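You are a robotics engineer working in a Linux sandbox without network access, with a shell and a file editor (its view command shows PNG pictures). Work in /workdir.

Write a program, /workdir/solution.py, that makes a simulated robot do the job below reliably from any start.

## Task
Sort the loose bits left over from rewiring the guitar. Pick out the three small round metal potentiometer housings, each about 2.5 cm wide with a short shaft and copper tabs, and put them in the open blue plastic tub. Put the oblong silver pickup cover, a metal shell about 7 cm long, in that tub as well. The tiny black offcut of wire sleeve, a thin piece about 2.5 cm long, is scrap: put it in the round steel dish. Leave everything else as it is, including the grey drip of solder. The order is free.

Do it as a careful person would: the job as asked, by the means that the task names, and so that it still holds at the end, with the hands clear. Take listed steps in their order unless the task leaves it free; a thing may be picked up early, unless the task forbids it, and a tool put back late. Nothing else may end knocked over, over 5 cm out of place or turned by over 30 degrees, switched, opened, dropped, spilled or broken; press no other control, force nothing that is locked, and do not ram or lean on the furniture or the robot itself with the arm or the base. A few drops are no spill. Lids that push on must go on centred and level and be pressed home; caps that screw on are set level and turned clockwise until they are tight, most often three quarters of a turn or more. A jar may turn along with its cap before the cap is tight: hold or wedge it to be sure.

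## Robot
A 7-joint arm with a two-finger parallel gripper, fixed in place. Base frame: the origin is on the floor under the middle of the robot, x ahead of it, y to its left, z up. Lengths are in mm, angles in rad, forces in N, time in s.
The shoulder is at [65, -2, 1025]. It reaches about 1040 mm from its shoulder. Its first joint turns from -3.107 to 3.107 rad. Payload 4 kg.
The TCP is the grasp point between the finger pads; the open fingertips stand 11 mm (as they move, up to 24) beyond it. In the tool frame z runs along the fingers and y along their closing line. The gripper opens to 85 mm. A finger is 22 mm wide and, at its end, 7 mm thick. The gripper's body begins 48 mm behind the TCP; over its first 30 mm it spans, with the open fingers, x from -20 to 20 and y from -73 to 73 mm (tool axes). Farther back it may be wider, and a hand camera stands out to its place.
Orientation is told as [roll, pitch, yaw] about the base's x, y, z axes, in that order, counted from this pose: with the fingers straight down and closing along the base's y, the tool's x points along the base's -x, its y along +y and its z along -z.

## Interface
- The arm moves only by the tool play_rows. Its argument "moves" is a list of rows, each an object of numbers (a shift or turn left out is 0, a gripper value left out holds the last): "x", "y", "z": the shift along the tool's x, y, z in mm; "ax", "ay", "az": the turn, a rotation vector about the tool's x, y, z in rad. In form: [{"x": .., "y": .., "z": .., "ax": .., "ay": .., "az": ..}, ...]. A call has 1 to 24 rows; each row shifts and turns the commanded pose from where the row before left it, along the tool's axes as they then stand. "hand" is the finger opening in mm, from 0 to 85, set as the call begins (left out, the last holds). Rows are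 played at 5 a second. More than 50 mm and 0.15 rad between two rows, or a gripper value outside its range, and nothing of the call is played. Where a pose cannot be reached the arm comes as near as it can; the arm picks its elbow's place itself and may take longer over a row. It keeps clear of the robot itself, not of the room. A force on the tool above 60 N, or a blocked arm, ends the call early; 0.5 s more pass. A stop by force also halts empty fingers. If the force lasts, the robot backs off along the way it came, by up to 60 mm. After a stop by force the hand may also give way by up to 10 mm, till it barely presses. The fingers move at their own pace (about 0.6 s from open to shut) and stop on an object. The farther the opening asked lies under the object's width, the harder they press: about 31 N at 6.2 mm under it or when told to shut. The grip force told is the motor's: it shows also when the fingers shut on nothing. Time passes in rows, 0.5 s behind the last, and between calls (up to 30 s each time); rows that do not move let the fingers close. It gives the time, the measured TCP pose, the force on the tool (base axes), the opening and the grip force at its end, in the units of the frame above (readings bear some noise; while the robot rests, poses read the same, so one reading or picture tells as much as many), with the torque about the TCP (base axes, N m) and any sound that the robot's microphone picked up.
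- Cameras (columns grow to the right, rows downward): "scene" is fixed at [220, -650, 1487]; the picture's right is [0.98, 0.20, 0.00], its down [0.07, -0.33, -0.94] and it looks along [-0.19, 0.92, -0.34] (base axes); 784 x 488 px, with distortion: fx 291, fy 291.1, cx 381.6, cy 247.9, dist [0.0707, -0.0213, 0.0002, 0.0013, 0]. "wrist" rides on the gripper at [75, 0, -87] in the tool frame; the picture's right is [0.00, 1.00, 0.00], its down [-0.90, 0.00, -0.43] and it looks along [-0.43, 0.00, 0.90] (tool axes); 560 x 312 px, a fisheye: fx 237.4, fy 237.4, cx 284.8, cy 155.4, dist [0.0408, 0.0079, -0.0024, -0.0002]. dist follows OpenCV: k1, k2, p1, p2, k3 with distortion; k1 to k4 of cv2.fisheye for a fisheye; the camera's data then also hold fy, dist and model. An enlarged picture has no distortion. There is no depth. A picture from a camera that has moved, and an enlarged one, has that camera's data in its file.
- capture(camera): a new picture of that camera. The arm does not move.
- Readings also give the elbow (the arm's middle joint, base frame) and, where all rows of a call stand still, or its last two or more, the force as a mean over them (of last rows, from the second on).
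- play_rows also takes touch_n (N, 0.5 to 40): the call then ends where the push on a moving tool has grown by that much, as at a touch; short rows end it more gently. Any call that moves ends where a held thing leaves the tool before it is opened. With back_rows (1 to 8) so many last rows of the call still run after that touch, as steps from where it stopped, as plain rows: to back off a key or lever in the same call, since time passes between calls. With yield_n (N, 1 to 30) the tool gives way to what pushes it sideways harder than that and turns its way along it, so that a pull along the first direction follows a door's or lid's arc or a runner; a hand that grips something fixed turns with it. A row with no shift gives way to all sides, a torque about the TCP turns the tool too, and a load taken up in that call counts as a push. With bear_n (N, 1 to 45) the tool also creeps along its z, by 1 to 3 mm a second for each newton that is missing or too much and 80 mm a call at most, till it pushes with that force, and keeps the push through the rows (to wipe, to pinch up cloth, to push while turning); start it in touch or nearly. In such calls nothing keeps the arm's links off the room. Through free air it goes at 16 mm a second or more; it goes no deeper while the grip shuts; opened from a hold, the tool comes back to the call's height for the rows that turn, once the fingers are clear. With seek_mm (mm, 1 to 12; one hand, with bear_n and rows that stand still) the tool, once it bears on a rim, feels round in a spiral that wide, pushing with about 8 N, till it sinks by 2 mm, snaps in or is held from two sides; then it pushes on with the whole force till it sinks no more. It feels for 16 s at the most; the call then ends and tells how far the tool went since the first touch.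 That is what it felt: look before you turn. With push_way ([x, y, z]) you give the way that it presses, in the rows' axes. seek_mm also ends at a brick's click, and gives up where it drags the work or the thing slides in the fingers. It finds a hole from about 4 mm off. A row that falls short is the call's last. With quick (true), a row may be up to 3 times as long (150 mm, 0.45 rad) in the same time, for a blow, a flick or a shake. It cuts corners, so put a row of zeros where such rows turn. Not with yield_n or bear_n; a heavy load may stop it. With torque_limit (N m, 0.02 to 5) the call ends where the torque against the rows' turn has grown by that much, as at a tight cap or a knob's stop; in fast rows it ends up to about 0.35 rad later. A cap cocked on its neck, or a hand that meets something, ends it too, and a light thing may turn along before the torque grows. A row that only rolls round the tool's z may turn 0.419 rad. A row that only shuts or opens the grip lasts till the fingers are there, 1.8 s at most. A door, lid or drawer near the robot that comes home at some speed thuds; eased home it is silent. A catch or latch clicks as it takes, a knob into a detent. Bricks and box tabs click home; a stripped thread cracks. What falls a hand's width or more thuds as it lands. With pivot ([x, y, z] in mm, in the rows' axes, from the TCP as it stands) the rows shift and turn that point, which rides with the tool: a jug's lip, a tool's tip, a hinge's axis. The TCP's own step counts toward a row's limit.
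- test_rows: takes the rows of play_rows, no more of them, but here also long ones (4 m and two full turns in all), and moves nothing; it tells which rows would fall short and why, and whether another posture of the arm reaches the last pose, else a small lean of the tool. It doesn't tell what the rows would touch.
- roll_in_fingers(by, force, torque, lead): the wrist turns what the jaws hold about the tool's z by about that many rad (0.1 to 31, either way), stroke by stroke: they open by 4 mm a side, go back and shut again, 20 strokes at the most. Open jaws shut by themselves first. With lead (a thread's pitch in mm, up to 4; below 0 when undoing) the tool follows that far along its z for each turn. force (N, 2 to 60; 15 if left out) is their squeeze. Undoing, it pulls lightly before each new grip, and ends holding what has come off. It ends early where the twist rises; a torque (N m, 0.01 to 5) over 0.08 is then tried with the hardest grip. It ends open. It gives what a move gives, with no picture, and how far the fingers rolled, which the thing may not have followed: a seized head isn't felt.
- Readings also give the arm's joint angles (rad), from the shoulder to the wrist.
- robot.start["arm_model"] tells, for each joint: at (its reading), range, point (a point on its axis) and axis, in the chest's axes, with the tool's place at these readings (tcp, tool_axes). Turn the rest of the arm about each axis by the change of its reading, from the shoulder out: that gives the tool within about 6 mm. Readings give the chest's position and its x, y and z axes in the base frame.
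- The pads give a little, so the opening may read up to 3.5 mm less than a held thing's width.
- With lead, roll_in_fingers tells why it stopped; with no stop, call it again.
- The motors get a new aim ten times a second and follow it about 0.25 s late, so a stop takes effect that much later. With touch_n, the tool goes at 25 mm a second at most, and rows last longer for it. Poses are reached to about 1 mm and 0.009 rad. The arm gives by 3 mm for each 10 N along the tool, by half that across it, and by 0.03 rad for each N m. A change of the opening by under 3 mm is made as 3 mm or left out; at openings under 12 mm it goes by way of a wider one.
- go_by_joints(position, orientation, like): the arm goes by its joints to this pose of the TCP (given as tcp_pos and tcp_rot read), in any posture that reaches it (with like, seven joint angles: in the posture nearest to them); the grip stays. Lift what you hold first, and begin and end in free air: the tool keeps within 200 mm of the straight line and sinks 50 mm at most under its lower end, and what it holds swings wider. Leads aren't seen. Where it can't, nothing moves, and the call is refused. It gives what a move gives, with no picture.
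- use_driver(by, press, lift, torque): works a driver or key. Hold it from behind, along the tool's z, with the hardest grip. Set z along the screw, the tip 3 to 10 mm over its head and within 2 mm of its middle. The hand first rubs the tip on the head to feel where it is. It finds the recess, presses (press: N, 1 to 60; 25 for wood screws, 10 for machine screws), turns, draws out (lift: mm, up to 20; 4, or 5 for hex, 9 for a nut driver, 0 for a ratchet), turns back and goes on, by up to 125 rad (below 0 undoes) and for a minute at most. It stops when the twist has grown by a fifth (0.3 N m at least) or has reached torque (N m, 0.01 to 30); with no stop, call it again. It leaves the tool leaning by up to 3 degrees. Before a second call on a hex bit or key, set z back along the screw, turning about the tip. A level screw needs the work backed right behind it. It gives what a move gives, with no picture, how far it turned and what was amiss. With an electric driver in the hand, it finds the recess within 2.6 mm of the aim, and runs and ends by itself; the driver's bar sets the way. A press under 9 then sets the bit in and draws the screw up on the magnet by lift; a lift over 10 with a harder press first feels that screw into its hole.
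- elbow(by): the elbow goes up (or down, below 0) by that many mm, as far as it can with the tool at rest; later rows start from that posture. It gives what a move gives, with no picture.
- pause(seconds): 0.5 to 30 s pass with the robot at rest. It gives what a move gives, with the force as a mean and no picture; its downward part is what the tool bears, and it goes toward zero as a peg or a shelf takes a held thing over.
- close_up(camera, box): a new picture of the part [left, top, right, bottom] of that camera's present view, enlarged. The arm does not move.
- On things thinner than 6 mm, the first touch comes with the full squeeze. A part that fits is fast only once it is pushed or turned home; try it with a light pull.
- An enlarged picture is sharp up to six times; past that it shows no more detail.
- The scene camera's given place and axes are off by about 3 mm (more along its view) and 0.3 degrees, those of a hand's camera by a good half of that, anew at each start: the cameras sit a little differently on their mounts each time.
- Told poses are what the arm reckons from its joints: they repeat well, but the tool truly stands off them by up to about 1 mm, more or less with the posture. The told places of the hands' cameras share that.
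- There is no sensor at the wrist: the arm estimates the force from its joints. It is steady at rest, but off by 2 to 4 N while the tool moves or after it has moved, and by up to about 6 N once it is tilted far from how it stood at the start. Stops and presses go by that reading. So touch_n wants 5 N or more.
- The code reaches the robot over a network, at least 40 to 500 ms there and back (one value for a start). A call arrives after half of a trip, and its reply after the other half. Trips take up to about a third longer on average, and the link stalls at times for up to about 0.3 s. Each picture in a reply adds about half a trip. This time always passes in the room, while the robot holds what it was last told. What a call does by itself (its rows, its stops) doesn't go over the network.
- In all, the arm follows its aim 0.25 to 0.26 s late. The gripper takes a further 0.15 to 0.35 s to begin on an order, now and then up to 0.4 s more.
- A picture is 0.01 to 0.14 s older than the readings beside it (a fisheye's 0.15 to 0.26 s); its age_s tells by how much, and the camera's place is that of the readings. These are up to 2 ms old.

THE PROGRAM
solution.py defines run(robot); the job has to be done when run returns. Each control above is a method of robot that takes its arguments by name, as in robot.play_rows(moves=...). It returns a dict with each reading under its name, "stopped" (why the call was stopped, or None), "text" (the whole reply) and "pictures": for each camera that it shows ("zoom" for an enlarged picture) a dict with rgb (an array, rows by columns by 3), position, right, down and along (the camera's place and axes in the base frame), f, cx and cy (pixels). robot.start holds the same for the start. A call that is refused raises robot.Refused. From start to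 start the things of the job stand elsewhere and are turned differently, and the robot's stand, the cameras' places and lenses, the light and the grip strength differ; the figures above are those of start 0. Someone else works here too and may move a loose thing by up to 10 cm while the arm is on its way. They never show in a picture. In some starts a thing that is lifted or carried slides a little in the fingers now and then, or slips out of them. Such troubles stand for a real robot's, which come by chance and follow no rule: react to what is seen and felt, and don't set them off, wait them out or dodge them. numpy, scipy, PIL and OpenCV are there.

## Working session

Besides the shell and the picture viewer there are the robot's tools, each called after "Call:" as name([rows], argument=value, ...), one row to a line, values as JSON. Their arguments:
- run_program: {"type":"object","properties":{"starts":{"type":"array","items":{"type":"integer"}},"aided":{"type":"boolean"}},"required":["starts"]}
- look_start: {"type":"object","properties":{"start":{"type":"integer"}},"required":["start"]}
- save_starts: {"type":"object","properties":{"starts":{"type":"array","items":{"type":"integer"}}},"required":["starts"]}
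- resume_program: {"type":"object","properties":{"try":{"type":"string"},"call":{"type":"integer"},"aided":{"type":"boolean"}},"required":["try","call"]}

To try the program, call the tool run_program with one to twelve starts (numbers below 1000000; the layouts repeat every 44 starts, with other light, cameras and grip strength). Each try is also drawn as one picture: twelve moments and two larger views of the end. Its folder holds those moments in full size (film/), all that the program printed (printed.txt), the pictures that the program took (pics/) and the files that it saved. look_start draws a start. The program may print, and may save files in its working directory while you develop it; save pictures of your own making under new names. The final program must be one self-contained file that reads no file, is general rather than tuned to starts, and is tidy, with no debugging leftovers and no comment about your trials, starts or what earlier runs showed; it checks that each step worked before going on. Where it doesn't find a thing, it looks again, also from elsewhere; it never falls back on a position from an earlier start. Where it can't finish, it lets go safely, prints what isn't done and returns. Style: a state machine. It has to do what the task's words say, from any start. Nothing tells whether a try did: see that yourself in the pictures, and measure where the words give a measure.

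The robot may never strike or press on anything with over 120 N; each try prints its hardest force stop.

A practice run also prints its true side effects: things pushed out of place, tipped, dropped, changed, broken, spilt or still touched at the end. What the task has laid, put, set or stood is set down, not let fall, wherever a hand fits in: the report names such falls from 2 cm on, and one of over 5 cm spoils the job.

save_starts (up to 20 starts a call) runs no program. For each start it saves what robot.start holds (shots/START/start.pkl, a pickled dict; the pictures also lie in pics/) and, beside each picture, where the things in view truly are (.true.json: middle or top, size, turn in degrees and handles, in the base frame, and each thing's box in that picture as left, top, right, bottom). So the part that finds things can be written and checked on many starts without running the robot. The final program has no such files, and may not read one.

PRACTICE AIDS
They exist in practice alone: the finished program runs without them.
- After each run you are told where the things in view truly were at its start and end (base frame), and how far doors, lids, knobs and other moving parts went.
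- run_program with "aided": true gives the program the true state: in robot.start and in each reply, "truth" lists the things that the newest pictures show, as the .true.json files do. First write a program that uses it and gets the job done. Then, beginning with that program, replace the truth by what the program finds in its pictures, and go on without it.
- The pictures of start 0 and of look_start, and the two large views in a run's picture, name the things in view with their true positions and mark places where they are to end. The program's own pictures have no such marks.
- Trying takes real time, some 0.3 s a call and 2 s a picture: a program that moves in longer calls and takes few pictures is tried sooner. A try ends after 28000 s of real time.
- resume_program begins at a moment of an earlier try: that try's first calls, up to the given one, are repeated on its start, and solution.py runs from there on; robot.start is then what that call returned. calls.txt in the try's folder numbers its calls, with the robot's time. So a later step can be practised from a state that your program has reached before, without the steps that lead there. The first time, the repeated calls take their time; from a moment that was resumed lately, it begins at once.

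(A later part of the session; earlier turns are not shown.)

```bash
cd /workdir && cat parts/30_find.py
```

```text
# ---------------------------------------------------------------- finding things

def bench_level(first, second):
    """The height of the plane on which the cloth's weave agrees in two pictures."""
    def agreement(z):
        grid = Grid((first.aim(z) + second.aim(z)) / 2, 180, 2)
        (seen_a, a, odd_a), (seen_b, b, odd_b) = (v.lay(grid, z, v.light, v.odd) for v in (first, second))
        both = seen_a & seen_b & (odd_a < 1) & (odd_b < 1)
        if both.sum() < 2000:
            return -1.0
        a, b = (np.clip(w - cv2.blur(w, (9, 9)), -0.1, 0.1)[both] for w in (a, b))
        return float(np.corrcoef(a, b)[0, 1])

    coarse = max(np.arange(first.eye[2] - 600, first.eye[2] - 250, 4), key=agreement)
    fine = max(np.arange(coarse - 4, coarse + 4, 0.5), key=agreement)
    return float(fine), agreement(fine)


def blobs(mask, least, most):
    """The connected parts of a mask whose cell count is in range, as (rows, columns)."""
    count, labels, stats, _ = cv2.connectedComponentsWithStats(mask.astype(np.uint8))
    for label in range(1, count):
        left, top, width, height, area = stats[label]
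        if least <= area <= most:
            rows, columns = np.nonzero(labels[top:top + height, left:left + width] == label)
            yield rows + top, columns + left


def solid(mask, hole, neck):
    """A mask with holes of up to `hole` cells filled and parts thinner than `neck` cut off."""
    mask = mask.astype(np.uint8)
    for cells in list(blobs(mask == 0, 1, hole)):
        mask[cells] = 1
    return cv2.morphologyEx(mask, cv2.MORPH_OPEN, disc(neck), borderValue=0) > 0


def oblong(points):
    """Middle, direction of the long side, length and width of the box round some points."""
    middle, (length, width), degrees = cv2.minAreaRect(np.float32(points))
    if length < width:
        length, width, degrees = width, length, degrees + 90
    return np.array(middle), np.radians(degrees), length, width


@dataclass
class Sighting:
    kind: Kind
    xy: np.ndarray
    angle: float        # of the long side, or of a pot's tabs
    misfit: float       # under 1 for a thing that lies as it should, under 2 for a tumbled one
    eye: np.ndarray
    outline: np.ndarray


def find_bits(view, kind, level, middle, half):
    """All that looks like a bit of that kind within `half` of a point on the given level."""
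    grid = Grid(middle, half, 0.5 if half <= 150 else 0.8)
    z, area = level + kind.top, grid.cell ** 2
    seen, warm, light, tint, odd = view.lay(grid, z, view.warm, view.light, view.tint, view.odd)
    near_unseen = cv2.dilate(np.uint8(~seen), disc(3), borderType=cv2.BORDER_CONSTANT, borderValue=1) > 0
    if kind is OFFCUT:
        black = -light - 1.5 * np.minimum(warm, 0)      # dark, or grey where it shines
        masks = [seen & (black > limit) & (light < 0) for limit in (0.5, 0.75, 1.0)]
    else:
        metal = seen & (warm > -0.65) & ((warm < -0.14) | (light < -0.55) | (light > 0.5))
        masks = [solid(metal, 150 / area, neck / grid.cell) for neck in (10, 17)]
    size = kind.length * kind.width / area
    found = []
    for cells in (cells for mask in masks for cells in blobs(mask, 0.3 * size, 2 * size)):
        if near_unseen[cells].any() or abs(np.median(tint[cells])) > 0.09 or np.median(warm[cells]) < -0.65:
            continue
        points = grid.xy[cells]
        xy, angle, length, width = oblong(points)
        parallax = (xy - view.eye[:2]) * kind.top / (view.eye[2] - z)
        if kind is POT:
            angle = bearing(parallax)
        # The sides that face the camera may or may not show; the far edges are the top's own.
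        errors, xy = [], np.zeros(2)
        for axis, known in ((heading(angle), kind.length), (heading(angle + np.pi / 2), kind.width)):
            along, slant = points @ axis, parallax @ axis
            excess = np.ptp(along) + grid.cell - known
            side = np.clip(excess, 0, abs(slant))
            xy += axis * ((along.min() + along.max()) / 2 + np.sign(slant) * side / 2)
            errors.append(abs(excess - side) / (2 + 0.1 * known))
        fullness = len(points) * area / max(cv2.contourArea(cv2.convexHull(np.float32(points))), 1)
        misfit = max(*errors, (1 - fullness) / 0.15)
        if misfit >= 2:
            continue
        offsets = Grid((0, 0), 20, 1).xy
        if kind is POT:
            radius = np.linalg.norm(offsets, axis=-1)
            copper = np.clip(grid.read(warm, xy + offsets) - 0.08, 0, 0.2) * grid.read(seen, xy + offsets) * (radius < 20)
            angle = bearing((offsets * (copper * (radius > 12))[..., None]).sum((0, 1)))
            misfit = max(misfit, 2.5 - copper.sum())
        elif kind is COVER:
            misfit = max(misfit, -np.median(light[cells]) / 0.5)
        else:
            # Unlike a stretch of cable, the offcut has a gap beyond each end and cloth along its sides.
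            patch = Grid((0, 0), 18, 1).xy
            around = grid.read(odd, xy + patch @ level_axes(angle))
            profile = around[16:21].max(0)
            sides = around[[9, 10, 11, 12, 24, 25, 26, 27], 6:31]
            misfit = max(misfit, profile[:7].min() / 0.6, profile[-7:].min() / 0.6, np.mean(sides > 1) / 0.3)
        if misfit < 2:
            found.append(Sighting(kind, xy, angle, misfit, view.eye, points))
    found.sort(key=lambda s: s.misfit)
    return [s for i, s in enumerate(found) if all(np.linalg.norm(s.xy - t.xy) > 10 for t in found[:i])]


def height_error(sightings, level):
    """How far over its supposed height the rays to a bit cross; None if they are too alike to tell."""
    places = np.array([s.xy for s in sightings])
    slopes = np.array([(s.eye[:2] - s.xy) / (s.eye[2] - level) for s in sightings])
    places, slopes = places - places.mean(0), slopes - slopes.mean(0)
    spread = (slopes ** 2).sum()
    return float(-(places * slopes).sum() / spread) if spread > 0.02 else None


@dataclass
class Vessel:
    """An open container with a rim in the form of a rounded box."""
    name: str
    length: float
    width: float
    corner: float
    height: float
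    taper: float        # how far the foot stands in from the rim
    floor: float
    xy: np.ndarray = None
    angle: float = 0.0
    contents: list = field(default_factory=list)    # patches of points, one a square mm, in its own axes

    def tally(self):
        """How many of each kind that belongs here the contents come to."""
        counts = {kind: 0 for kind in KINDS if kind.home == self.name}
        least = min(kind.area for kind in counts)
        for patch in self.contents:
            area = max(len(patch), least) + least / 2
            for kind in counts:
                number, area = divmod(area, kind.area)
                counts[kind] += int(number)
        return counts

    def outline(self, angle):
        """Points all round the rim, from its middle, and their outward normals."""
        core = np.array([self.length, self.width]) / 2 - self.corner
        bends = heading(np.linspace(0, 2 * np.pi, int(self.corner * 0.8), endpoint=False) + 0.01).T
        pairs = [(np.sign(normal) * core, normal) for normal in bends]
        for normal in np.vstack([np.eye(2), -np.eye(2)]):
            run = normal[::-1] * core
            pairs += [(normal * core + share * run, normal)
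                      for share in np.linspace(-1, 1, int(np.linalg.norm(run) / 4))]
        cores, normals = (np.array(column) @ level_axes(angle) for column in zip(*pairs))
        return cores + self.corner * normals, normals

    def beyond_rim(self, xy):
        """Level distance of points from the rim's outline: negative inside."""
        local = (xy - self.xy) @ level_axes(self.angle).T
        over = abs(local) - (np.array([self.length, self.width]) / 2 - self.corner)
        return np.linalg.norm(np.maximum(over, 0), axis=-1) + np.minimum(over.max(-1), 0) - self.corner

    def wall_distance(self, points, level):
        rise = points[..., 2] - level
        inset = self.taper * np.clip(1 - rise / self.height, 0, 1) + 2
        sideways = abs(self.beyond_rim(points[..., :2]) + inset) - 2
        return np.where(rise > self.height, np.hypot(np.maximum(sideways, 0), rise - self.height), sideways)


class RimFit:
    """Lays a vessel's silhouette on the edge of its colour in one picture."""

    def __init__(self, view, vessel, level, middle, half):
        self.vessel, self.eye, self.middle, self.half = vessel, view.eye[:2], middle, half
        self.grid = Grid(middle, half + vessel.length, 1)
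        seen, warm, tint, odd = view.lay(self.grid, level + vessel.height, view.warm, view.tint, view.odd)
        if vessel.name == "tub":
            coloured = (warm < -0.5) & (tint < 0.12)
        else:
            coloured = (odd > 0.8) & (warm > -0.6) & (abs(tint) < 0.09)
        self.votes = np.where(coloured, 1, -1).astype(np.int8) * seen
        self.shrink = 1 - vessel.height / (view.eye[2] - level)

    def matches(self, places, angle, depths):
        """For each place and each point of the outline: 1 with the colour inside it only, NaN if unseen."""
        points, normals = self.vessel.outline(angle)
        rim = places[..., None, :] + points
        foot = self.eye + (rim - self.vessel.taper * normals - self.eye) * self.shrink
        edge = np.where(((foot - rim) * normals).sum(-1, keepdims=True) > 0, foot, rim)
        inside, outside = (np.array([self.grid.read(self.votes, edge + side * depth * normals) for depth in depths])
                           for side in (-1, 1))
        return np.where((inside * outside).all(0), (inside - outside).mean(0) / 2, np.nan)

    def _best(self, middle, half, step, angles, depths):
        places = Grid(middle, half, step).xy.reshape(-1, 2)
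        if self.vessel.length == self.vessel.width:
            angles = [0.0]
        scores = np.array([np.nan_to_num(self.matches(places, angle, depths) - 0.4).mean(1) for angle in angles])
        turn, place = np.unravel_index(np.argmax(scores), scores.shape)
        return places[place], angles[turn]

    def search(self):
        """The best fit as (score, xy, angle); None unless enough of the rim shows to fix it both ways."""
        xy, angle = self._best(self.middle, self.half, 8, np.arange(18) * np.pi / 18, (9,))
        xy, angle = self._best(xy, 12, 2, angle + np.linspace(-0.15, 0.15, 7), (3, 7))
        xy, angle = self._best(xy, 3, 1, angle + np.linspace(-0.04, 0.04, 5), (1, 2, 4))
        match = self.matches(xy, angle, (3, 6))
        normals = self.vessel.outline(angle)[1][match > 0.9]
        if np.linalg.eigvalsh(normals.T @ normals)[0] < 0.09 * len(match) or np.nanmean(match) < 0.7:
            return None
        return np.nansum(match - 0.4) / len(match), xy, angle

    def holds(self):
        """Whether what shows of the rim agrees with where the vessel is thought to stand."""
        match = self.matches(self.vessel.xy, self.vessel.angle, (8,))
        return np.nansum(match - 0.5) >= 0


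def find_contents(view, vessel, level):
    """What lies in a vessel: anything not blue in the tub, anything thin and dark in the dish."""
    grid = Grid(vessel.xy, vessel.length / 2 + 10, 1)
    seen, warm, light = view.lay(grid, level + vessel.floor + 8, view.warm, view.light)
    if vessel.name == "tub":
        foreign, least = warm > -0.5, 60
    else:
        foreign, least = cv2.morphologyEx(light, cv2.MORPH_BLACKHAT, disc(11)) > 0.4, 40
    foreign &= seen & (vessel.beyond_rim(grid.xy) < -vessel.taper - 4)
    foreign = cv2.morphologyEx(np.uint8(foreign), cv2.MORPH_CLOSE, disc(5))
    return [(grid.xy[cells] - vessel.xy) @ level_axes(vessel.angle).T for cells in blobs(foreign, least, foreign.size)]


def stereo_points(first, second, level):
    """Points on the things that stand over the bench, from two pictures a step apart along x."""
    grid = Grid(second.eye[:2], 480, 1.5)
    seen, images = [], []
    for view in (first, second):
        valid, *channels = view.lay(grid, level, *view.picture["rgb"].transpose(2, 0, 1))
        seen.append(valid)
        images.append(np.uint8(255 * (np.dstack(channels) / 255) ** 0.7))
    matcher = cv2.StereoSGBM_create(minDisparity=-24, numDisparities=80, blockSize=5, P1=400, P2=2400,
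                                    disp12MaxDiff=1, uniquenessRatio=15, speckleWindowSize=150, speckleRange=1)
    shift = matcher.compute(*images) / 16
    rows, columns = np.nonzero(seen[0] & (shift > 0))
    shift = shift[rows, columns]
    good = seen[1][rows, np.maximum(columns - np.rint(shift).astype(int), 0)]
    share = shift * grid.cell / (shift * grid.cell + second.eye[0] - first.eye[0])
    on_bench = np.column_stack([grid.xy[rows, columns], np.full(len(rows), level)])
    return (on_bench + share[:, None] * (first.eye - on_bench))[good]


class Room:
    """What stands over the bench, in cells: found by stereo, cleared where bare cloth shows through."""
    CELL = 8
    LOWEST, TALLEST = 28, 250

    def __init__(self, level):
        self.level = level
        self.origin = np.array([80.0, -480.0, level])
        self.hits = np.zeros((130, 170, 50), np.int32)
        self.distance = np.full(self.hits.shape, 1000, np.float32)
        self.views = []

    def add(self, first, second):
        points = stereo_points(first, second, self.level)
        rise = points[:, 2] - self.level
        index = np.rint((points[(rise > self.LOWEST) & (rise < self.TALLEST)] - self.origin) / self.CELL).astype(int)
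        np.add.at(self.hits, tuple(index[((index >= 0) & (index < self.hits.shape)).all(1)].T), 1)
        self.views += [first, second]

    def settle(self, vessels):
        """Turns the hits into distances. The vessels are left out: their shapes are known."""
        taken = self.hits >= 6
        points = np.argwhere(taken) * self.CELL + self.origin
        denials = sum(2 * (vessel.beyond_rim(points[:, :2]) < 25) for vessel in vessels)
        for view in self.views:
            bare = cv2.erode(np.uint8(view.valid & (view.odd < 0.7)), disc(7), borderValue=0)
            denials += ndimage.map_coordinates(bare, view.project(points).T[::-1], order=0)
        taken[taken] = denials < 2
        labels, _ = ndimage.label(taken, np.ones((3, 3, 3)))
        taken &= np.bincount(labels.ravel())[labels] >= 30
        if taken.any():
            self.distance = ndimage.distance_transform_edt(~taken).astype(np.float32) * self.CELL

    def clearance(self, points):
        index = np.moveaxis((points - self.origin) / self.CELL, -1, 0)
        above = np.maximum(index[2] - self.hits.shape[2], 0) * self.CELL
        return ndimage.map_coordinates(self.distance, index, order=1, mode="nearest") + above
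```

```bash
cd /workdir && cat parts/40_arm.py parts/50_plan.py
```

```text
# ---------------------------------------------------------------- the arm

class Arm:
    """Moves the hand through poses and takes pictures with it.

    A lead hangs from the ceiling between the robot and the tub, so the arm works with its
    elbow swung out to the right and bows round it.
    """
    UPPER_ARM, FOREARM, HAND = 421, 314, 310
    SWIVEL = 1.3                # of the elbow about the line from shoulder to wrist, from upright
    HOME = pose_of((450, 100, 1060), -2.889, CAMERA_TILT * heading(0.253))
    HOME_JOINTS = [-1.204, 0.379, -1.829, 1.953, 0.641, 0.923, -0.611]

    def __init__(self, robot):
        self.robot, self.readings, self.yaw = robot, robot.start, 0.0
        self.load = self.cloth = None
        self.shoulder = np.array([*robot.start["arm_model"]["point"][0][:2], 0]) + robot.start["chest position"]
        self.camera = robot.start["pictures"]["wrist"]
        axes = axes_of(self.pose)
        self.mount = {name: np.asarray(self.camera[name]) @ axes for name in ("right", "down", "along")}
        self.eye = (self.camera["position"] - self.pose[:3]) @ axes

    @property
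    def pose(self):
        axes = Rotation.from_euler("xyz", self.readings["tcp_rot"]).as_matrix() @ TOOL_DOWN
        lean = np.arccos(np.clip(-axes[2, 2], -1, 1)) * heading(bearing(axes[:2, 2]))
        upright = axes_of(pose_of((0, 0, 0), 0, lean)).T @ axes
        yaw = self.yaw + wrap(-bearing(upright[:2, 0]) - self.yaw)
        return pose_of(self.readings["tcp_pos"], yaw, lean)

    @property
    def opening(self):
        return float(np.clip(self.readings["finger_gap"], 0, 85))

    @property
    def lost_load(self):
        return self.load is not None and self.opening < 1.5

    def azimuth(self, xy):
        return bearing(np.asarray(xy) - self.shoulder[:2])

    def posture(self, poses):
        """Where elbow and wrist are at these poses, and how far the wrist is bent and rolled."""
        axes = axes_of(poses)
        wrist = poses[..., :3] - self.HAND * axes[..., 2]
        stretch = np.linalg.norm(wrist - self.shoulder, axis=-1, keepdims=True)
        along = (wrist - self.shoulder) / stretch
        right = np.cross(along, UP)
        right /= np.linalg.norm(right, axis=-1, keepdims=True)
        foot = (stretch ** 2 + self.UPPER_ARM ** 2 - self.FOREARM ** 2) / (2 * stretch)
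        bow = np.sqrt(np.maximum(self.UPPER_ARM ** 2 - foot ** 2, 0))
        elbow = (self.shoulder + foot * along
                 + bow * (np.cos(self.SWIVEL) * np.cross(right, along) + np.sin(self.SWIVEL) * right))
        forearm = wrist - elbow
        x, y, z = np.einsum("...i,...ij->j...", forearm, axes)
        wound = np.pi + poses[..., 3] - np.arctan2(forearm[..., 1], forearm[..., 0])
        return elbow, wrist, np.arctan2(np.hypot(x, y), z), wound + wrap(np.arctan2(y, x) - wound)

    @staticmethod
    def _rows(poses):
        axes = axes_of(poses)
        shifts = np.einsum("nij,ni->nj", axes[:-1], np.diff(poses[:, :3], axis=0))
        turns = Rotation.from_matrix(np.swapaxes(axes[:-1], 1, 2) @ axes[1:]).as_rotvec()
        return [dict(zip(("x", "y", "z", "ax", "ay", "az"), row)) for row in np.hstack([shifts, turns]).tolist()]

    def follow(self, waypoints, step=40, **options):
        """Goes through the waypoints; tells whether the hand got to the last one."""
        poses = interpolate([self.pose, *waypoints], step)[1:]
        for first in range(0, len(poses), 20):
            chunk = poses[first:first + 20]
            rows = self._rows(interpolate([self.pose, *chunk], 49, 0.149))
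            self.readings = self.robot.play_rows(moves=rows + [{}], **options)
            self.yaw = chunk[:, 3].mean()
            error = self.pose - chunk[-1]
            if self.readings["stopped"] or np.linalg.norm(error[:3]) > 5 or np.linalg.norm(error[3:]) > 0.05:
                if "touch_n" not in options or self.lost_load: log("STOP", str(self.readings["stopped"])[:60], self.pose.round(2), error.round(2), self.readings["wrist_force"], self.readings["joint angles"])  # DBG
                return False
        return True

    def travel(self, waypoints, **options):
        """Follows a long way in legs: the elbow drifts as the hand moves, and is swung back between them."""
        poses = interpolate([self.pose, *waypoints], 30, 0.1)
        steps = np.diff(poses, axis=0)
        drift = np.cumsum(np.linalg.norm(steps[:, :3], axis=1) / 1200 + abs(steps[:, 3]) / 6
                          + 1.2 * np.linalg.norm(steps[:, 4:], axis=1))
        for leg in np.split(poses[1:], np.flatnonzero(np.diff(drift // 0.35)) + 1):
            self.swing_elbow()
            if self.lost_load or not self.follow(leg, 45, **options):
                return False
            TRACK.append((self.pose, self.readings["joint angles"], self.readings["elbow"], self.posture(self.pose)))  # DBG
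        self.swing_elbow()
        return not self.lost_load

    def swing_elbow(self):
        for _ in range(3):
            off = self.posture(self.pose)[0] - self.readings["elbow"]
            if abs(off[2]) < 25:
                return
            self.readings = self.robot.elbow(by=float(off[2]))
            log("elbow", round(off[2]), round((self.posture(self.pose)[0] - self.readings["elbow"])[2]))  # DBG

    def touch_down(self, pose, lead_in):
        """Sinks through a pose till something is felt; tells how far over the pose that was, or None."""
        if self.follow([shifted(pose, lead_in * UP)], 20, touch_n=10):
            if self.follow([shifted(pose, -9 * UP)], 1.5, touch_n=6):
                return None
        log("touch", (self.pose - pose).round(2), self.readings["wrist_force"], str(self.readings["stopped"])[:50])  # DBG
        return self.pose[2] - pose[2]

    def set_fingers(self, opening):
        self.readings = self.robot.play_rows(moves=[{}] * 5, hand=float(opening))

    def go_home(self):
        """Takes the working posture. A hand that starts beyond the lead is drawn in before it swings across."""
        azimuth = self.azimuth(self.pose[:2])
        if azimuth > 0.7 and self.pose[2] > self.HOME[2] - 60:
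            self.follow([pose_of((*(self.shoulder[:2] + 190 * heading(a)), 1100), min(self.yaw, a - 0.8))
                         for a in np.linspace(azimuth, 0.3, 4)])
        angles = Rotation.from_matrix(axes_of(self.HOME) @ TOOL_DOWN).as_euler("xyz")
        self.readings = self.robot.go_by_joints(
            position=self.HOME[:3].tolist(), orientation=angles.tolist(), like=self.HOME_JOINTS)
        self.yaw = self.HOME[3]
        return not self.readings["stopped"]

    def camera_down(self, xy, facing):
        """The pose over xy, clear of all on the bench, in which the camera looks straight down."""
        return pose_of((*xy, self.HOME[2]), facing - np.pi, CAMERA_TILT * heading(facing))

    def look(self, box=None):
        if box is None:
            picture = self.robot.capture(camera="wrist")["pictures"]["wrist"]
        else:
            picture = self.robot.close_up(camera="wrist", box=box)["pictures"]["zoom"]
        view = View(picture, self.pose, self.opening, self.cloth, self.load)
        record(picture, self.pose, self.opening, self.cloth)  # DBG
        if self.cloth is None:
            self.cloth = view.cloth
        return view

    def look_at(self, point, half):
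        """An enlarged picture of what lies within about `half` of a point."""
        axes = axes_of(self.pose)
        camera = dict(self.camera, position=self.pose[:3] + axes @ self.eye,
                      **{name: axes @ axis for name, axis in self.mount.items()})
        rows, columns = camera["rgb"].shape[:2]
        reach = int(min(camera["f"] * np.arctan2(half, np.linalg.norm(point - camera["position"])), rows / 2 - 1))
        u, v = np.clip(project(camera, point), reach, [columns - reach, rows - reach]).astype(int).tolist()
        return self.look([u - reach, v - reach, u + reach, v + reach])


# ---------------------------------------------------------------- planning

APPROACH = 65               # length of the straight way in to a grasp
RIM_MARGIN = 13             # by which a load clears a vessel's rim
BARRED = 1000               # the cost of what can't be done


def lack(have, want):
    """0 where there is as much as wanted, 1 where there is none, and more below that."""
    return np.maximum(1 - have / want, 0) ** 2


def cheapest_first(options):
    return [option for cost, option in sorted(options, key=lambda pair: pair[0]) if cost < BARRED]


@dataclass
class Grasp:
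    bit: Sighting
    pose: np.ndarray    # with the open fingertips on the bench
    pitch: float
    width: float
    opening: float


class Load:
    """A bit in the fingers, as points in the tool frame."""

    def __init__(self, grasp, pose, opening, floor):
        bit, self.kind, self.pitch, self.taken_at = grasp.bit, grasp.bit.kind, grasp.pitch, pose
        self.release_opening = max(opening + 7, 14)
        if self.kind is POT:
            turns = np.arange(16) * np.pi / 8
            outline = heading(turns).T * (12 + 6 * (np.cos(turns) > 0.8))[:, None]
        else:
            half = np.array([self.kind.length, self.kind.width, 0]) / 2
            outline = box_points(-half, half, 8)[:, :2]
        outline = bit.xy + outline @ level_axes(bit.angle)
        points = np.vstack([np.column_stack([outline, np.full(len(outline), floor + z)]) for z in (0, self.kind.top)])
        self.points = (points - pose[:3]) @ axes_of(pose)


class Planner:
    """Chooses viewpoints, grasps, set-downs and paths that are within reach and keep arm and hand clear."""

    def __init__(self, arm, room, vessels):
        self.arm, self.room, self.vessels, self.level = arm, room, vessels, room.level
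        self.lead = (arm.shoulder[:2] + vessels["tub"].xy) / 2

    def strain(self, poses):
        """The cost of the arm's posture: near the end of a joint's range, or near the hanging lead."""
        elbow, wrist, bend, roll = self.arm.posture(poses)
        stretch = np.linalg.norm(wrist - self.arm.shoulder, axis=-1)
        cost = 0
        for margin, wanted in ((np.minimum(727 - stretch, stretch - 280), 30), (1.93 - bend, 0.2), (2.7 - abs(roll), 0.4)):
            cost += 3 * lack(margin, wanted) + BARRED * (margin < 0)
        links = np.concatenate([np.linspace(a, b, 8) for a, b in pairwise([self.arm.shoulder, elbow, wrist, poses[..., :3]])])
        return cost + 30 * lack(np.linalg.norm(links[..., :2] - self.lead, axis=-1).min(0) - 60, 70)

    def crowding(self, points):
        """The cost of a hand at these points. Tall things get a wide berth: thin parts don't show."""
        wanted = np.interp(points[..., 2] - self.level, (110, 170), (25, 90))
        cost = 40 * lack(self.room.clearance(points) - 4, wanted).max(-1)
        for vessel in self.vessels.values():
            cost += 30 * lack(vessel.wall_distance(points, self.level).min(-1), 10)
        return cost + 20 * lack(np.linalg.norm(points[..., :2] - self.lead, axis=-1).min(-1), 60)

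    def stances(self, xy, closing, pitches, rolls=(0,)):
        """Poses at the origin that close along a direction, both ways round, with their pitch and roll."""
        unwound = self.arm.azimuth(xy) - 2.4
        for side in (-1, 1):
            yaw = unwound + wrap(closing + side * np.pi / 2 - unwound)
            for pitch in pitches:
                for roll in rolls:
                    yield pose_of((0, 0, 0), yaw, np.array([-pitch, roll]) @ level_axes(yaw)), pitch, roll

    def lookouts(self, xy, height):
        """Poses from which the camera looks down on a place from about that height, the best first."""
        now, hand, options = self.arm.pose, hand_points(85, 25), []
        inward = -heading(self.arm.azimuth(xy))
        for closing in np.arange(8) * np.pi / 8:
            for stance, _, _ in self.stances(xy, closing, (CAMERA_TILT,)):
                for short in (0, 40, 80, 130, 200):
                    eye = np.append(xy + short * inward, self.level + height)
                    pose = shifted(stance, eye - to_base(stance, self.arm.eye[None])[0])
                    cost = (self.strain(pose) + self.crowding(to_base(pose, hand)) + short / 30
                            + 0.5 * abs(pose[3] - now[3]) + 2 * np.linalg.norm(pose[4:] - now[4:]))
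                    options.append((cost, pose))
        return cheapest_first(options)

    def grasps(self, bit, view, floor, failed):
        """Ways to take a bit, the best first. Ways like those that have failed come late."""
        kind = bit.kind
        # Each way: its turn from square across, the width held, the further opening needed, its cost.
        if kind is POT:
            ways = [(turn, kind.width, 13 * (abs(np.sin(turn)) > 0.6), 4 * np.sin(turn) ** 2)
                    for turn in np.arange(12) * np.pi / 12]
        elif kind is COVER:
            ways = [(0, kind.width, 0, 0), (np.pi / 2, kind.length, 0, 5)]
        else:
            ways = [(turn, kind.width, kind.length * abs(turn), 15 * turn ** 2) for turn in (0, -0.2, 0.2, -0.4, 0.4)]
            ways.append((np.pi / 2, kind.length, 0, 5))
        grid, room_around = self._room_around(bit, view)
        pitches = np.arange(-3, 8) * 0.125
        options = []
        for turn, width, further, way_cost in ways:
            closing = bit.angle + np.pi / 2 + turn
            way_cost += sum(8 * np.cos(closing - other.pose[3] - np.pi / 2) ** 2 for other in failed)
            for spare, spare_cost in ((13, 0), (8, 2)):
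                opening = width + further + spare
                stances = list(self.stances(bit.xy, closing, pitches, (0, -0.08, 0.08) if kind is COVER else (0,)))
                poses, pitch, roll = (np.array(column) for column in zip(*stances))
                poses[:, :3] = np.array([*bit.xy, floor]) - self._contact(poses, kind, opening)
                swept = to_base(poses, np.vstack([part_points(*part, 4) for gap in (opening, width)
                                                  for part in finger_parts(gap)[:4]]))
                around = np.where(swept[..., 2] < floor + 22, grid.read(room_around, swept[..., :2]), 99)
                cost = (way_cost + spare_cost + 8 * pitch ** 2 + 300 * roll ** 2
                        + 8 * np.maximum(abs(CAMERA_TILT - pitch) - 0.3, 0) + 30 * lack(around.min(-1), 7))
                for back in (0, APPROACH):
                    there = drawn_back(poses, back)
                    cost += self.strain(there) + self.crowding(to_base(there, hand_points(opening))) / 2
                options += [(c, Grasp(bit, p, t, width, opening)) for c, p, t in zip(cost, poses, pitch)]
        log("grasp cost", round(min(c for c, _ in options), 1))  # DBG
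        return cheapest_first(options)

    @staticmethod
    def _contact(poses, kind, opening):
        """From the TCP: the middle of the pads' part that meets the bit, at the height of their lowest corner."""
        tip = tip_reach(opening)
        origin = np.hstack([np.zeros((len(poses), 3)), poses[:, 3:]])
        pad = to_base(origin, box_points((-11, 0, tip - 20), (11, 0, tip), 1))
        weight = (pad[..., 2:] < pad[..., 2:].min(1, keepdims=True) + max(kind.top - 2, 3)).astype(float)
        contact = (pad * weight).sum(1) / weight.sum(1)
        half = opening / 2 + 7
        contact[:, 2] = to_base(origin, box_points((-11, -half, tip), (11, half, tip), 200))[..., 2].min(1)
        return contact

    def _room_around(self, bit, view):
        """A map of how far each spot near a bit is from other things on the bench."""
        grid = Grid(bit.xy, 90, 1)
        seen, odd = view.lay(grid, self.level + 4, view.odd)
        own = np.zeros(seen.shape, np.uint8)
        cv2.fillConvexPoly(own, cv2.convexHull(np.int32(np.rint(bit.outline - grid.origin))), 1)
        if bit.kind is POT:
            own[np.linalg.norm(grid.xy - bit.xy - 13 * heading(bit.angle), axis=-1) < 7] = 1
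        others = seen & (odd > 1) & (cv2.dilate(own, disc(9)) == 0)
        others = cv2.morphologyEx(np.uint8(others), cv2.MORPH_OPEN, np.ones((2, 2), np.uint8)) > 0
        if not others.any():
            return grid, np.full(seen.shape, 99.0)
        return grid, ndimage.distance_transform_edt(~others) - ndimage.distance_transform_edt(others)

    def set_downs(self, load, vessel, more_to_come):
        """Poses that stand the load on the vessel's floor and leave room for what is to come, the best first."""
        axes = level_axes(vessel.angle)
        spots = Grid((0, 0), 52, 4).xy.reshape(-1, 2) @ axes + vessel.xy
        spots = spots[vessel.beyond_rim(spots) < -load.kind.width / 2 - 8]
        hand = hand_points(load.release_opening)
        hand = np.vstack([hand[hand[:, 2] > -130], load.points])
        contents = cKDTree(np.vstack(vessel.contents) @ axes + vessel.xy) if vessel.contents else None
        floor, now, options = self.level + vessel.floor, self.arm.pose, []
        pitches = sorted({load.pitch, load.pitch - 0.2 * np.sign(load.pitch), 0, 0.2, 0.4})
        for closing in vessel.angle + np.arange(12) * np.pi / 12:
            for stance, pitch, _ in self.stances(vessel.xy, closing, pitches):
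                shape, carried = to_base(stance, hand), to_base(stance, load.points)
                lowest = shape[:, 2].min()
                places = np.column_stack([spots, np.full(len(spots), floor)]) - [*carried.mean(0)[:2], lowest]
                poses = np.hstack([places, np.tile(stance[3:], (len(spots), 1))])
                # A knuckle that comes down on the rim only ends the descent a little early.
                points = places[:, None] + shape[shape[:, 2] < lowest + vessel.height + 10] + 5 * UP
                walls = vessel.wall_distance(points, self.level).min(-1)
                cost = (30 * lack(walls, 6.5) + 2 * lack(walls, 50) + BARRED * (walls < 2)
                        + 0.6 * load.kind.length * (pitch - load.pitch) ** 2
                        + 0.3 * abs(stance[3] - now[3]) + 4 * max(abs(CAMERA_TILT - pitch) - 0.45, 0)
                        + self.strain(poses) + self.strain(shifted(poses, vessel.height * UP)))
                if more_to_come:
                    local = (places[:, None, :2] + carried[:, :2] - vessel.xy) @ axes.T
                    cost -= 0.25 * abs(local[..., 0].mean(1)) - 0.12 * np.ptp(local[..., 0], axis=1)
                    cost -= 0.2 * abs(local[..., 1].mean(1)) * (load.kind is POT)
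                if contents:
                    low = places[:, None, :2] + shape[shape[:, 2] < lowest + 20, :2]
                    gaps = contents.query(low, distance_upper_bound=6)[0]
                    cost += 25 * lack(gaps.min(-1), 5) + 100 * (gaps < 2).mean(-1)
                options += zip(cost, poses)
        log("set-down cost", round(min(c for c, _ in options), 1))  # DBG
        return cheapest_first(options)

    def paths(self, goal, opening):
        """Lists of waypoints from here to a pose, the best first. A load is carried low."""
        start, load = self.arm.pose, self.arm.load
        hand = hand_points(opening, 25)
        if load:
            hand = np.vstack([hand, load.points[::5]])
        options = []
        for waypoints in self._routes(start, goal):
            poses = interpolate([start, *waypoints], 30, 0.25)[1:]
            if not len(poses):
                return [waypoints]
            cost = self.strain(poses).max() + np.linalg.norm(np.diff(poses[:, :3], axis=0), axis=1).sum() / 150
            if cost >= BARRED:
                continue
            points = to_base(poses, hand)
            crowding = self.crowding(points) + 40 * lack(points[..., 2].min(-1) - self.level, 30)
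            cost += crowding.max() + crowding.sum() / 5
            if load:
                cost += max(poses[:, 2].max() - max(start[2], goal[2]), 0) / 10
                cost += sum(10 * lack(vessel.beyond_rim(poses[:, :2]).min(), 40)
                            for vessel in self.vessels.values() if vessel.name != load.kind.home)
            options.append((cost, waypoints))
        if options: log("path cost", round(min(c for c, _ in options), 1), [w.round(1).tolist() for w in min(options, key=lambda o: o[0])[1]])  # DBG
        return cheapest_first(options)

    @staticmethod
    def _routes(start, goal):
        yield [goal]
        top = max(start[2], goal[2])
        for z, dx, dy, share in product((top, top + 60, top + 160), (-140, -70, 0, 70), (-80, 0, 80), (0, 0.5, 1)):
            via = start + share * (goal - start)
            via[:3] = *((start[:2] + goal[:2]) / 2 + (dx, dy)), z
            yield [via, goal]
            if start[2] < z - 5:
                yield [shifted(start, min(z - start[2], 60) * UP), via, goal]
```

```bash
cd /workdir && cat parts/60_job.py parts/90_debug.py; cat dev.py ed.py
```

```text
# ---------------------------------------------------------------- the job

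# Where the hand stops to look over the bench, as (x, y, the way that the camera faces).
SURVEY = ((440, 100, 0.25), (630, 40, 0.1), (780, 100, 0.15), (740, 280, 0.4), (560, 250, 0.5), (410, 420, 1.5))
SEARCH = ((520, 260, 0.6), (680, 200, 0.3), (760, -20, 0), (600, -60, -0.1), (470, 130, 0.3),
          (620, 400, 0.9), (460, 520, 1.3), (380, 400, 1.6))
SURVEY_BOX = [160, 0, 410, 250]
STEREO_STEP = 45
LOOKOUT_HEIGHT = 410
MOST_TRIES = 10             # at taking a bit, for each bit that is wanted


class Job:
    """The state machine: each state is a method that returns the next state, or None at the end."""

    def __init__(self, robot):
        self.arm = Arm(robot)
        self.vessels = {"tub": Vessel("tub", 150, 100, 20, 45, 3, 4), "dish": Vessel("dish", 150, 150, 75, 42, 18, 14)}
        self.level = self.planner = None
        self.floor, self.floor_doubt = None, 6      # the bench's height as it is felt
        self.hints = {kind: [] for kind in KINDS}   # places where bits are thought to lie
        self.upsets = {kind: [] for kind in KINDS}  # places where a bit may have tumbled
        self.brought = dict.fromkeys(KINDS, 0)      # let go in or over their vessel
        self.sorted = dict.fromkeys(KINDS, 0)       # and seen to lie there
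        self.tries = dict.fromkeys(KINDS, 0)
        self.searches = dict.fromkeys(KINDS, 0)
        self.failed_grasps = []
        self.kind = self.bit = self.view = self.grasp = self.spot = None
        self.misses = 0
        self.fell_near_vessel = self.reviewed = False

    # ---- helpers

    @property
    def vessel(self):
        return self.vessels[self.kind.home]

    def go(self, goals, opening=None):
        """Goes to the first of some poses to which there is a path; tells its index, or None."""
        options = {} if opening is None else {"hand": float(opening)}
        for index, goal in enumerate(goals):
            paths = self.planner.paths(goal, max(opening or 0, self.arm.opening))
            if paths:
                return index if self.arm.travel(paths[0], **options) else None
        log("NO PATH")  # DBG
        return None

    def sightings(self, view, kind, middle, half):
        """The bits of a kind that a view shows on the open bench."""
        found = find_bits(view, kind, self.level, middle, half)
        return [s for s in found if all(vessel.beyond_rim(s.xy) > -10 for vessel in self.vessels.values())]

    def note_bits(self, views, kind):
        """Notes the places where the views show a bit, the surest first, unless it lies on top of something."""
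        groups = []
        found = [s for view in views for s in self.sightings(view, kind, view.aim(self.level), 300)]
        for sighting in sorted(found, key=lambda s: s.misfit):
            group = next((group for group in groups if np.linalg.norm(group[0].xy - sighting.xy) < 12), None)
            if group:
                group.append(sighting)
            else:
                groups.append([sighting])
        groups.sort(key=lambda group: -sum(2 - s.misfit for s in group))
        log("seen", kind.name[:6], [(g[0].xy.round().tolist(), [round(s.misfit, 1) for s in g], round(height_error(g, self.level) or 0)) for g in groups])  # DBG
        self.hints[kind] = [group[0].xy for group in groups
                            if self.plausible(group[0]) and abs(height_error(group, self.level) or 0) < 10]

    def plausible(self, sighting):
        """Odd shapes count only near a place where a bit has fallen or been jostled."""
        return sighting.misfit < 1.2 or any(np.linalg.norm(sighting.xy - place) < 150
                                            for place in self.upsets[sighting.kind])

    def failures_at(self, bit):
        return [grasp for grasp in self.failed_grasps if np.linalg.norm(grasp.bit.xy - bit.xy) < 15]

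    def locate(self, vessel, views):
        """Finds a vessel in the given views, or else in new ones from other places."""
        for stop in (*SEARCH, None):
            fits = [RimFit(view, vessel, self.level, view.eye[:2], 300).search() for view in views]
            fits = [fit for fit in fits if fit and fit[0] > 0.3]
            if fits:
                _, vessel.xy, vessel.angle = max(fits, key=lambda fit: fit[0])
                log(vessel.name, round(_, 2), vessel.xy.round(), round(vessel.angle, 2), self.level)  # DBG
                return True
            if stop:
                self.arm.travel([self.arm.camera_down(stop[:2], stop[2])])
                views = [self.arm.look()]
        return False

    def track(self, vessel, view):
        """Finds a vessel anew near its last place; tells how far its rim has moved, or None if unseen."""
        fit = RimFit(view, vessel, self.level, vessel.xy, 130).search()
        log("track", vessel.name, fit and (round(fit[0], 2), fit[1].round(), round(fit[2], 2)))  # DBG
        if fit is None:
            return None
        shift, turn = np.linalg.norm(fit[1] - vessel.xy), wrap(fit[2] - vessel.angle, np.pi)
        vessel.xy, vessel.angle = fit[1], vessel.angle + turn
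        return shift + abs(turn) * vessel.length / 2

    def count_in(self, vessel):
        """Looks into a vessel from above and notes what is sorted."""
        vessel.contents = []
        for height in (300, LOOKOUT_HEIGHT, 300):
            self.go(self.planner.lookouts(vessel.xy, height)[:10], 85)
            moved = self.track(vessel, self.arm.look())
            if moved is not None and moved < 30:
                view = self.arm.look_at(np.append(vessel.xy, self.level + vessel.height), 100)
                vessel.contents = find_contents(view, vessel, self.level)
                break
        for kind, count in vessel.tally().items():
            self.sorted[kind] = min(count, self.brought[kind])
        log("contents", [(p.mean(0).round().tolist(), len(p)) for p in vessel.contents], list(self.sorted.values()))  # DBG

    def failed_pick(self):
        """Backs out of a grasp that didn't take, to look at the bit again."""
        arm, grasp = self.arm, self.grasp
        log("FAILED PICK")  # DBG
        arm.set_fingers(grasp.opening)
        arm.follow([shifted(arm.pose, 10 * UP), drawn_back(grasp.pose, APPROACH)], 20)
        self.failed_grasps.append(grasp)
        self.upsets[self.kind].append(self.bit.xy)
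        self.hints[self.kind].insert(0, self.bit.xy)
        return self.choose

    # ---- states

    def prepare(self):
        self.arm.set_fingers(85)
        return self.survey if self.arm.go_home() or self.arm.go_home() else self.report

    def survey(self):
        """Finds the bench's height, what stands on it, the vessels and the bits."""
        arm, pairs, zooms = self.arm, [], []
        for *xy, facing in SURVEY:
            pose = arm.camera_down(xy, facing)
            arm.travel([shifted(pose, (STEREO_STEP, 0, 0) if xy[0] < 500 else (0, 0, 0))])
            second = arm.look()
            arm.follow([shifted(arm.pose, (-STEREO_STEP, 0, 0))])
            pairs.append((arm.look(), second))
            zooms.append(arm.look(SURVEY_BOX))
        self.floor = self.level = float(np.median([bench_level(a, b)[0] for a, b in pairwise(zooms[:4])]))
        for vessel in self.vessels.values():
            if not self.locate(vessel, [view for pair in pairs for view in pair]):
                print(f"The {vessel.name} was not found.")
                return self.report
        room = Room(self.level)
        for pair in pairs:
            room.add(*pair)
        room.settle(self.vessels.values())
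        self.planner = Planner(arm, room, self.vessels)
        for kind in KINDS:
            self.note_bits(zooms, kind)
        return self.choose

    def choose(self):
        """Turns to the next kind that is short: where it was seen, or else to a search."""
        wanted = [kind for kind in KINDS
                  if self.sorted[kind] < kind.count and self.tries[kind] < MOST_TRIES * kind.count]
        for kind in wanted:
            if self.hints[kind]:
                self.kind = kind
                return self.inspect
        for kind in wanted:
            if self.searches[kind] < 2:
                self.kind = kind
                return self.search
        return self.park if self.reviewed else self.review

    def search(self):
        """Looks over the bench again, from other places, for a kind that is short."""
        arm, views = self.arm, []
        for *xy, facing in SEARCH if self.searches[self.kind] == 0 else SURVEY:
            self.go([arm.camera_down(xy, facing)], 85)
            views.append(arm.look(SURVEY_BOX))
        self.searches[self.kind] += 1
        self.note_bits(views, self.kind)
        return self.choose

    def inspect(self):
        """Looks down on a place where a bit should lie."""
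        kind = self.kind
        place = self.hints[kind].pop(0)
        self.go(self.planner.lookouts(place, LOOKOUT_HEIGHT)[:10], 85)
        self.view = self.arm.look_at(np.append(place, self.level), 150)
        found = self.sightings(self.view, kind, place, 150)
        log("found", kind.name[:6], place.round(), [(s.xy.round(1).tolist(), round(s.misfit, 2)) for s in found])  # DBG
        found = [s for s in found if self.plausible(s)]
        fell_near_vessel, self.fell_near_vessel = self.fell_near_vessel, False
        if not found:
            self.brought[kind] += fell_near_vessel
            return self.take_stock if fell_near_vessel else self.choose
        self.bit = min(found, key=lambda s: s.misfit + np.linalg.norm(s.xy - place) / 100)
        hints = self.hints[kind] + [s.xy for s in found]
        self.hints[kind] = [xy for index, xy in enumerate(hints)
                            if all(np.linalg.norm(xy - other) > 15 for other in [self.bit.xy, *hints[:index]])]
        return self.approach

    def approach(self):
        """Brings the open fingers up to the bit and takes a last, close look at it."""
        arm, bit = self.arm, self.bit
        self.tries[bit.kind] += 1
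        failed = self.failures_at(bit)
        grasps = self.planner.grasps(bit, self.view, self.floor, failed)[:40:8]
        index = self.go([drawn_back(grasp.pose, APPROACH) for grasp in grasps], grasps[0].opening) if grasps else None
        if index is None:
            return self.choose
        self.grasp = grasp = grasps[index]
        log("grasp", bit.xy.round(1), grasp.pose.round(2), grasp.pitch, grasp.opening)  # DBG
        view = arm.look_at(np.append(bit.xy, self.level), 70)
        near = [s for s in self.sightings(view, bit.kind, bit.xy, 70)
                if np.linalg.norm(s.xy - bit.xy) < 8 and self.plausible(s)]
        log("near", [(s.xy.round(1).tolist(), round(s.misfit, 2)) for s in near])  # DBG
        if near:
            grasp.pose[:2] += near[0].xy - bit.xy
            self.bit = grasp.bit = near[0]
        elif not failed:
            log("FAILED LOOK")  # DBG
            self.failed_grasps.append(grasp)
            self.hints[bit.kind].insert(0, bit.xy)
            return self.choose
        elif bit.misfit > 0.8:
            log("FAILED LOOK twice")  # DBG
            return self.choose
        return self.pick

    def pick(self):
        """Feels for the bench with the fingertips, shuts them on the bit and lifts it."""
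        arm, grasp = self.arm, self.grasp
        if abs(arm.opening - grasp.opening) > 3:
            arm.set_fingers(grasp.opening)
        early = arm.touch_down(grasp.pose, 8) if arm.follow([drawn_back(grasp.pose, 30)], 20) else None
        if early is None or early > self.floor_doubt + 1.5 * len(self.failures_at(self.bit)):
            return self.failed_pick()
        rise = early + 0.5 + tip_reach(grasp.width) - tip_reach(grasp.opening)
        arm.follow([shifted(grasp.pose, rise * UP)])
        arm.set_fingers(0)
        log("shut", arm.readings["finger_gap"], arm.readings["gripper_force"], arm.readings["wrist_force"], (arm.pose - grasp.pose).round(1))  # DBG
        if not max(self.kind.top - 3, 2) < arm.opening < 1.33 * grasp.width:
            return self.failed_pick()
        self.floor, self.floor_doubt = self.floor + early, 3
        arm.load = Load(grasp, arm.pose, arm.opening, self.floor)
        self.misses = 0
        raised = shifted(arm.pose, 10 * UP)
        arm.follow([raised, drawn_back(raised, 35)], 15)
        return self.carry

    def carry(self):
        """Takes the load over the middle of its vessel, and makes sure that the vessel is still there."""
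        arm, vessel = self.arm, self.vessel
        if arm.lost_load:
            return self.recover
        self.misses += 1
        if self.misses > 6:
            return self.put_back
        more = sum(kind.count - self.sorted[kind] for kind in KINDS if kind.home == vessel.name) > 1
        spots = self.planner.set_downs(arm.load, vessel, more)[:150:30]
        lift = vessel.height + RIM_MARGIN - vessel.floor
        index = self.go([pose_of((*vessel.xy, spot[2] + lift), spot[3], spot[4:]) for spot in spots])
        if index is None:
            return self.carry
        was = vessel.xy
        moved = self.track(vessel, arm.look())
        for back, up in ((90, 20), (40, 200)):
            if moved is None and self.go([shifted(arm.pose, (*(back * heading(arm.pose[3])), up))]) is not None:
                moved = self.track(vessel, arm.look())
        if moved is None or moved > 10:
            return self.carry
        self.spot = shifted(spots[index], (*(vessel.xy - was), self.floor - self.level))
        log("spot", self.spot.round(2), arm.opening)  # DBG
        return self.set_down

    def set_down(self):
        """Lowers the load till it stands on the vessel's floor, and lets go."""
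        arm, vessel = self.arm, self.vessel
        above = shifted(self.spot, (vessel.height + RIM_MARGIN - vessel.floor) * UP)
        early = arm.touch_down(self.spot, 10) if arm.follow([above], 30) else None
        if arm.lost_load:
            return self.recover
        if early is None or early > 20 or not RimFit(arm.look(), vessel, self.level, vessel.xy, 0).holds():
            log("FAILED SET-DOWN", early)  # DBG
            arm.follow([shifted(arm.pose, (above[2] - arm.pose[2]) * UP)], 15)
            return self.carry
        arm.follow([shifted(arm.pose, 0.7 * UP)])
        opening, arm.load = arm.load.release_opening, None
        arm.set_fingers(opening)
        arm.follow([shifted(above, 15 * UP)], 15)
        self.brought[self.kind] += 1
        return self.take_stock

    def take_stock(self):
        """Checks that the bit lies in its vessel; if not, it is looked for round about."""
        self.count_in(self.vessel)
        self.reviewed = False
        if self.sorted[self.kind] < self.brought[self.kind]:
            self.hints[self.kind].append(self.vessel.xy)
            self.upsets[self.kind].append(self.vessel.xy)
        return self.choose

    def recover(self):
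        """The load has slipped out: it is looked for where it fell, and then in its vessel."""
        arm = self.arm
        arm.load = None
        place = arm.pose[:2]
        log("SLIP", arm.pose.round(1))  # DBG
        if self.vessel.beyond_rim(place) < 10:
            arm.follow([shifted(arm.pose, max(self.level + 100 - arm.pose[2], 0) * UP)], 20)
        self.hints[self.kind].insert(0, place)
        self.upsets[self.kind].append(place)
        self.fell_near_vessel = self.vessel.beyond_rim(place) < 80
        return self.inspect

    def put_back(self):
        """The load can't be placed: it is set down where it was taken, and left."""
        arm, load = self.arm, self.arm.load
        self.go([shifted(load.taken_at, 45 * UP)])
        arm.touch_down(pose_of((*arm.pose[:2], load.taken_at[2]), arm.pose[3], arm.pose[4:]), 10)
        arm.load = None
        arm.set_fingers(load.release_opening)
        arm.follow([shifted(arm.pose, 60 * UP)], 20)
        return self.choose

    def review(self):
        """A last look into the tub and the dish."""
        for vessel in self.vessels.values():
            self.count_in(vessel)
        self.reviewed = True
        return self.choose

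    def park(self):
        self.go([self.arm.HOME], 85)
        return self.report

    def after_refusal(self, state):
        """The state that ends the job safely from here."""
        self.tries = {kind: MOST_TRIES * kind.count for kind in KINDS}
        self.reviewed = True
        if self.planner is None or state in (self.put_back, self.park):
            return self.report
        return self.put_back if self.arm.load else self.park

    def report(self):
        for kind in KINDS:
            if self.sorted[kind] < kind.count:
                print(f"Not done: {kind.count - self.sorted[kind]} of {kind.count} {kind.name}(s) "
                      f"not seen in the {kind.home}.")
        if all(self.sorted[kind] == kind.count for kind in KINDS):
            print("Done: the pots and the cover are in the tub, the offcut is in the dish.")
        return None


def run(robot):
    np.set_printoptions(suppress=True, linewidth=200, legacy="1.25")  # DBG
    job = Job(robot)
    state = job.prepare
    while state:
        STATE[0] = state.__name__  # DBG
        log("==", state.__name__, job.arm.readings["clock"], len(RECORDS))  # DBG
        try:
            state = state()
        except robot.Refused as refusal:
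            print(f"The robot refused a call: {refusal}")
            state = job.after_refusal(state)


RECORDS, STATE, LOG, TRACK = [], [""], [], []


def record(*things):
    RECORDS.append((STATE[0], *things))


def log(*things):
    LOG.append(" ".join(map(str, things)))


plain_run = run


def run(robot):
    try:
        plain_run(robot)
    finally:
        import pickle
        pickle.dump(RECORDS, open("records.pkl", "wb"))
        pickle.dump(TRACK, open("track.pkl", "wb"))
        open("log.txt", "w").write("\n".join(LOG) + "\n")
import glob,pickle,cv2,numpy as np
src=''.join(open(f).read() for f in sorted(glob.glob('/workdir/parts/*.py')))
open('/workdir/built.py','w').write(src)
from built import *
STARTS=[1,3,5,10,13,16,19,21,30]
def load(s):
    o,t,tops=pickle.load(open(f'/workdir/runs/006_start{s}/survey.pkl','rb'))
    return o,t,tops
def overlay(v):
    im=v.picture['rgb'][...,::-1].copy()
    im[v.odd>1]=(im[v.odd>1]*0.5+[0,0,120]).astype(np.uint8);im[~v.valid]=(im[~v.valid]*0.5+[100,0,0]).astype(np.uint8)
    return im
def recs(run): return pickle.load(open(glob.glob(f'/workdir/runs/{run}/records.pkl')[0],'rb'))
def sheet(ims,cols=3,out='m1.png',h=None):
    ims=[cv2.resize(i,(int(i.shape[1]*(h or 312)/i.shape[0]),h or 312),interpolation=cv2.INTER_AREA) for i in ims]
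    w=max(i.shape[1] for i in ims); ims=[np.pad(i,((0,0),(0,w-i.shape[1]),(0,0))) for i in ims]
    while len(ims)%cols: ims.append(ims[0]*0)
    cv2.imwrite('/workdir/'+out,np.vstack([np.hstack(ims[i:i+cols]) for i in range(0,len(ims),cols)]))
def show(run,idx,cols=3,h=None,out='m1.png'):
    r=recs(run);ims=[]
    for i in idx:
        im=r[i][1]['rgb'][...,::-1].copy();cv2.putText(im,f'{i} {r[i][0]}',(5,18),0,0.6,(0,255,255),2);ims.append(im)
    sheet(ims,cols,out,h)
def view_of(r): return View(r[1],r[2],r[3],r[4])
def ortho(v,mid,half,z=760,cell=1):
    g=Grid(mid,half,cell);s,*c=v.lay(g,z,*v.picture['rgb'].transpose(2,0,1))
    return np.ascontiguousarray(np.uint8(np.dstack(c[::-1])*(0.5+0.5*s[...,None])))
def sub(p,a,b,count=1):
    p=f'/workdir/parts/{p}.py';s=open(p).read();assert a in s,(p,a);open(p,'w').write(s.replace(a,b,count))
def between(p,a,b,new):
    p=f'/workdir/parts/{p}.py';s=open(p).read();i=s.index(a);j=s.index(b,i) if b else len(s);open(p,'w').write(s[:i]+new+s[j:])
```

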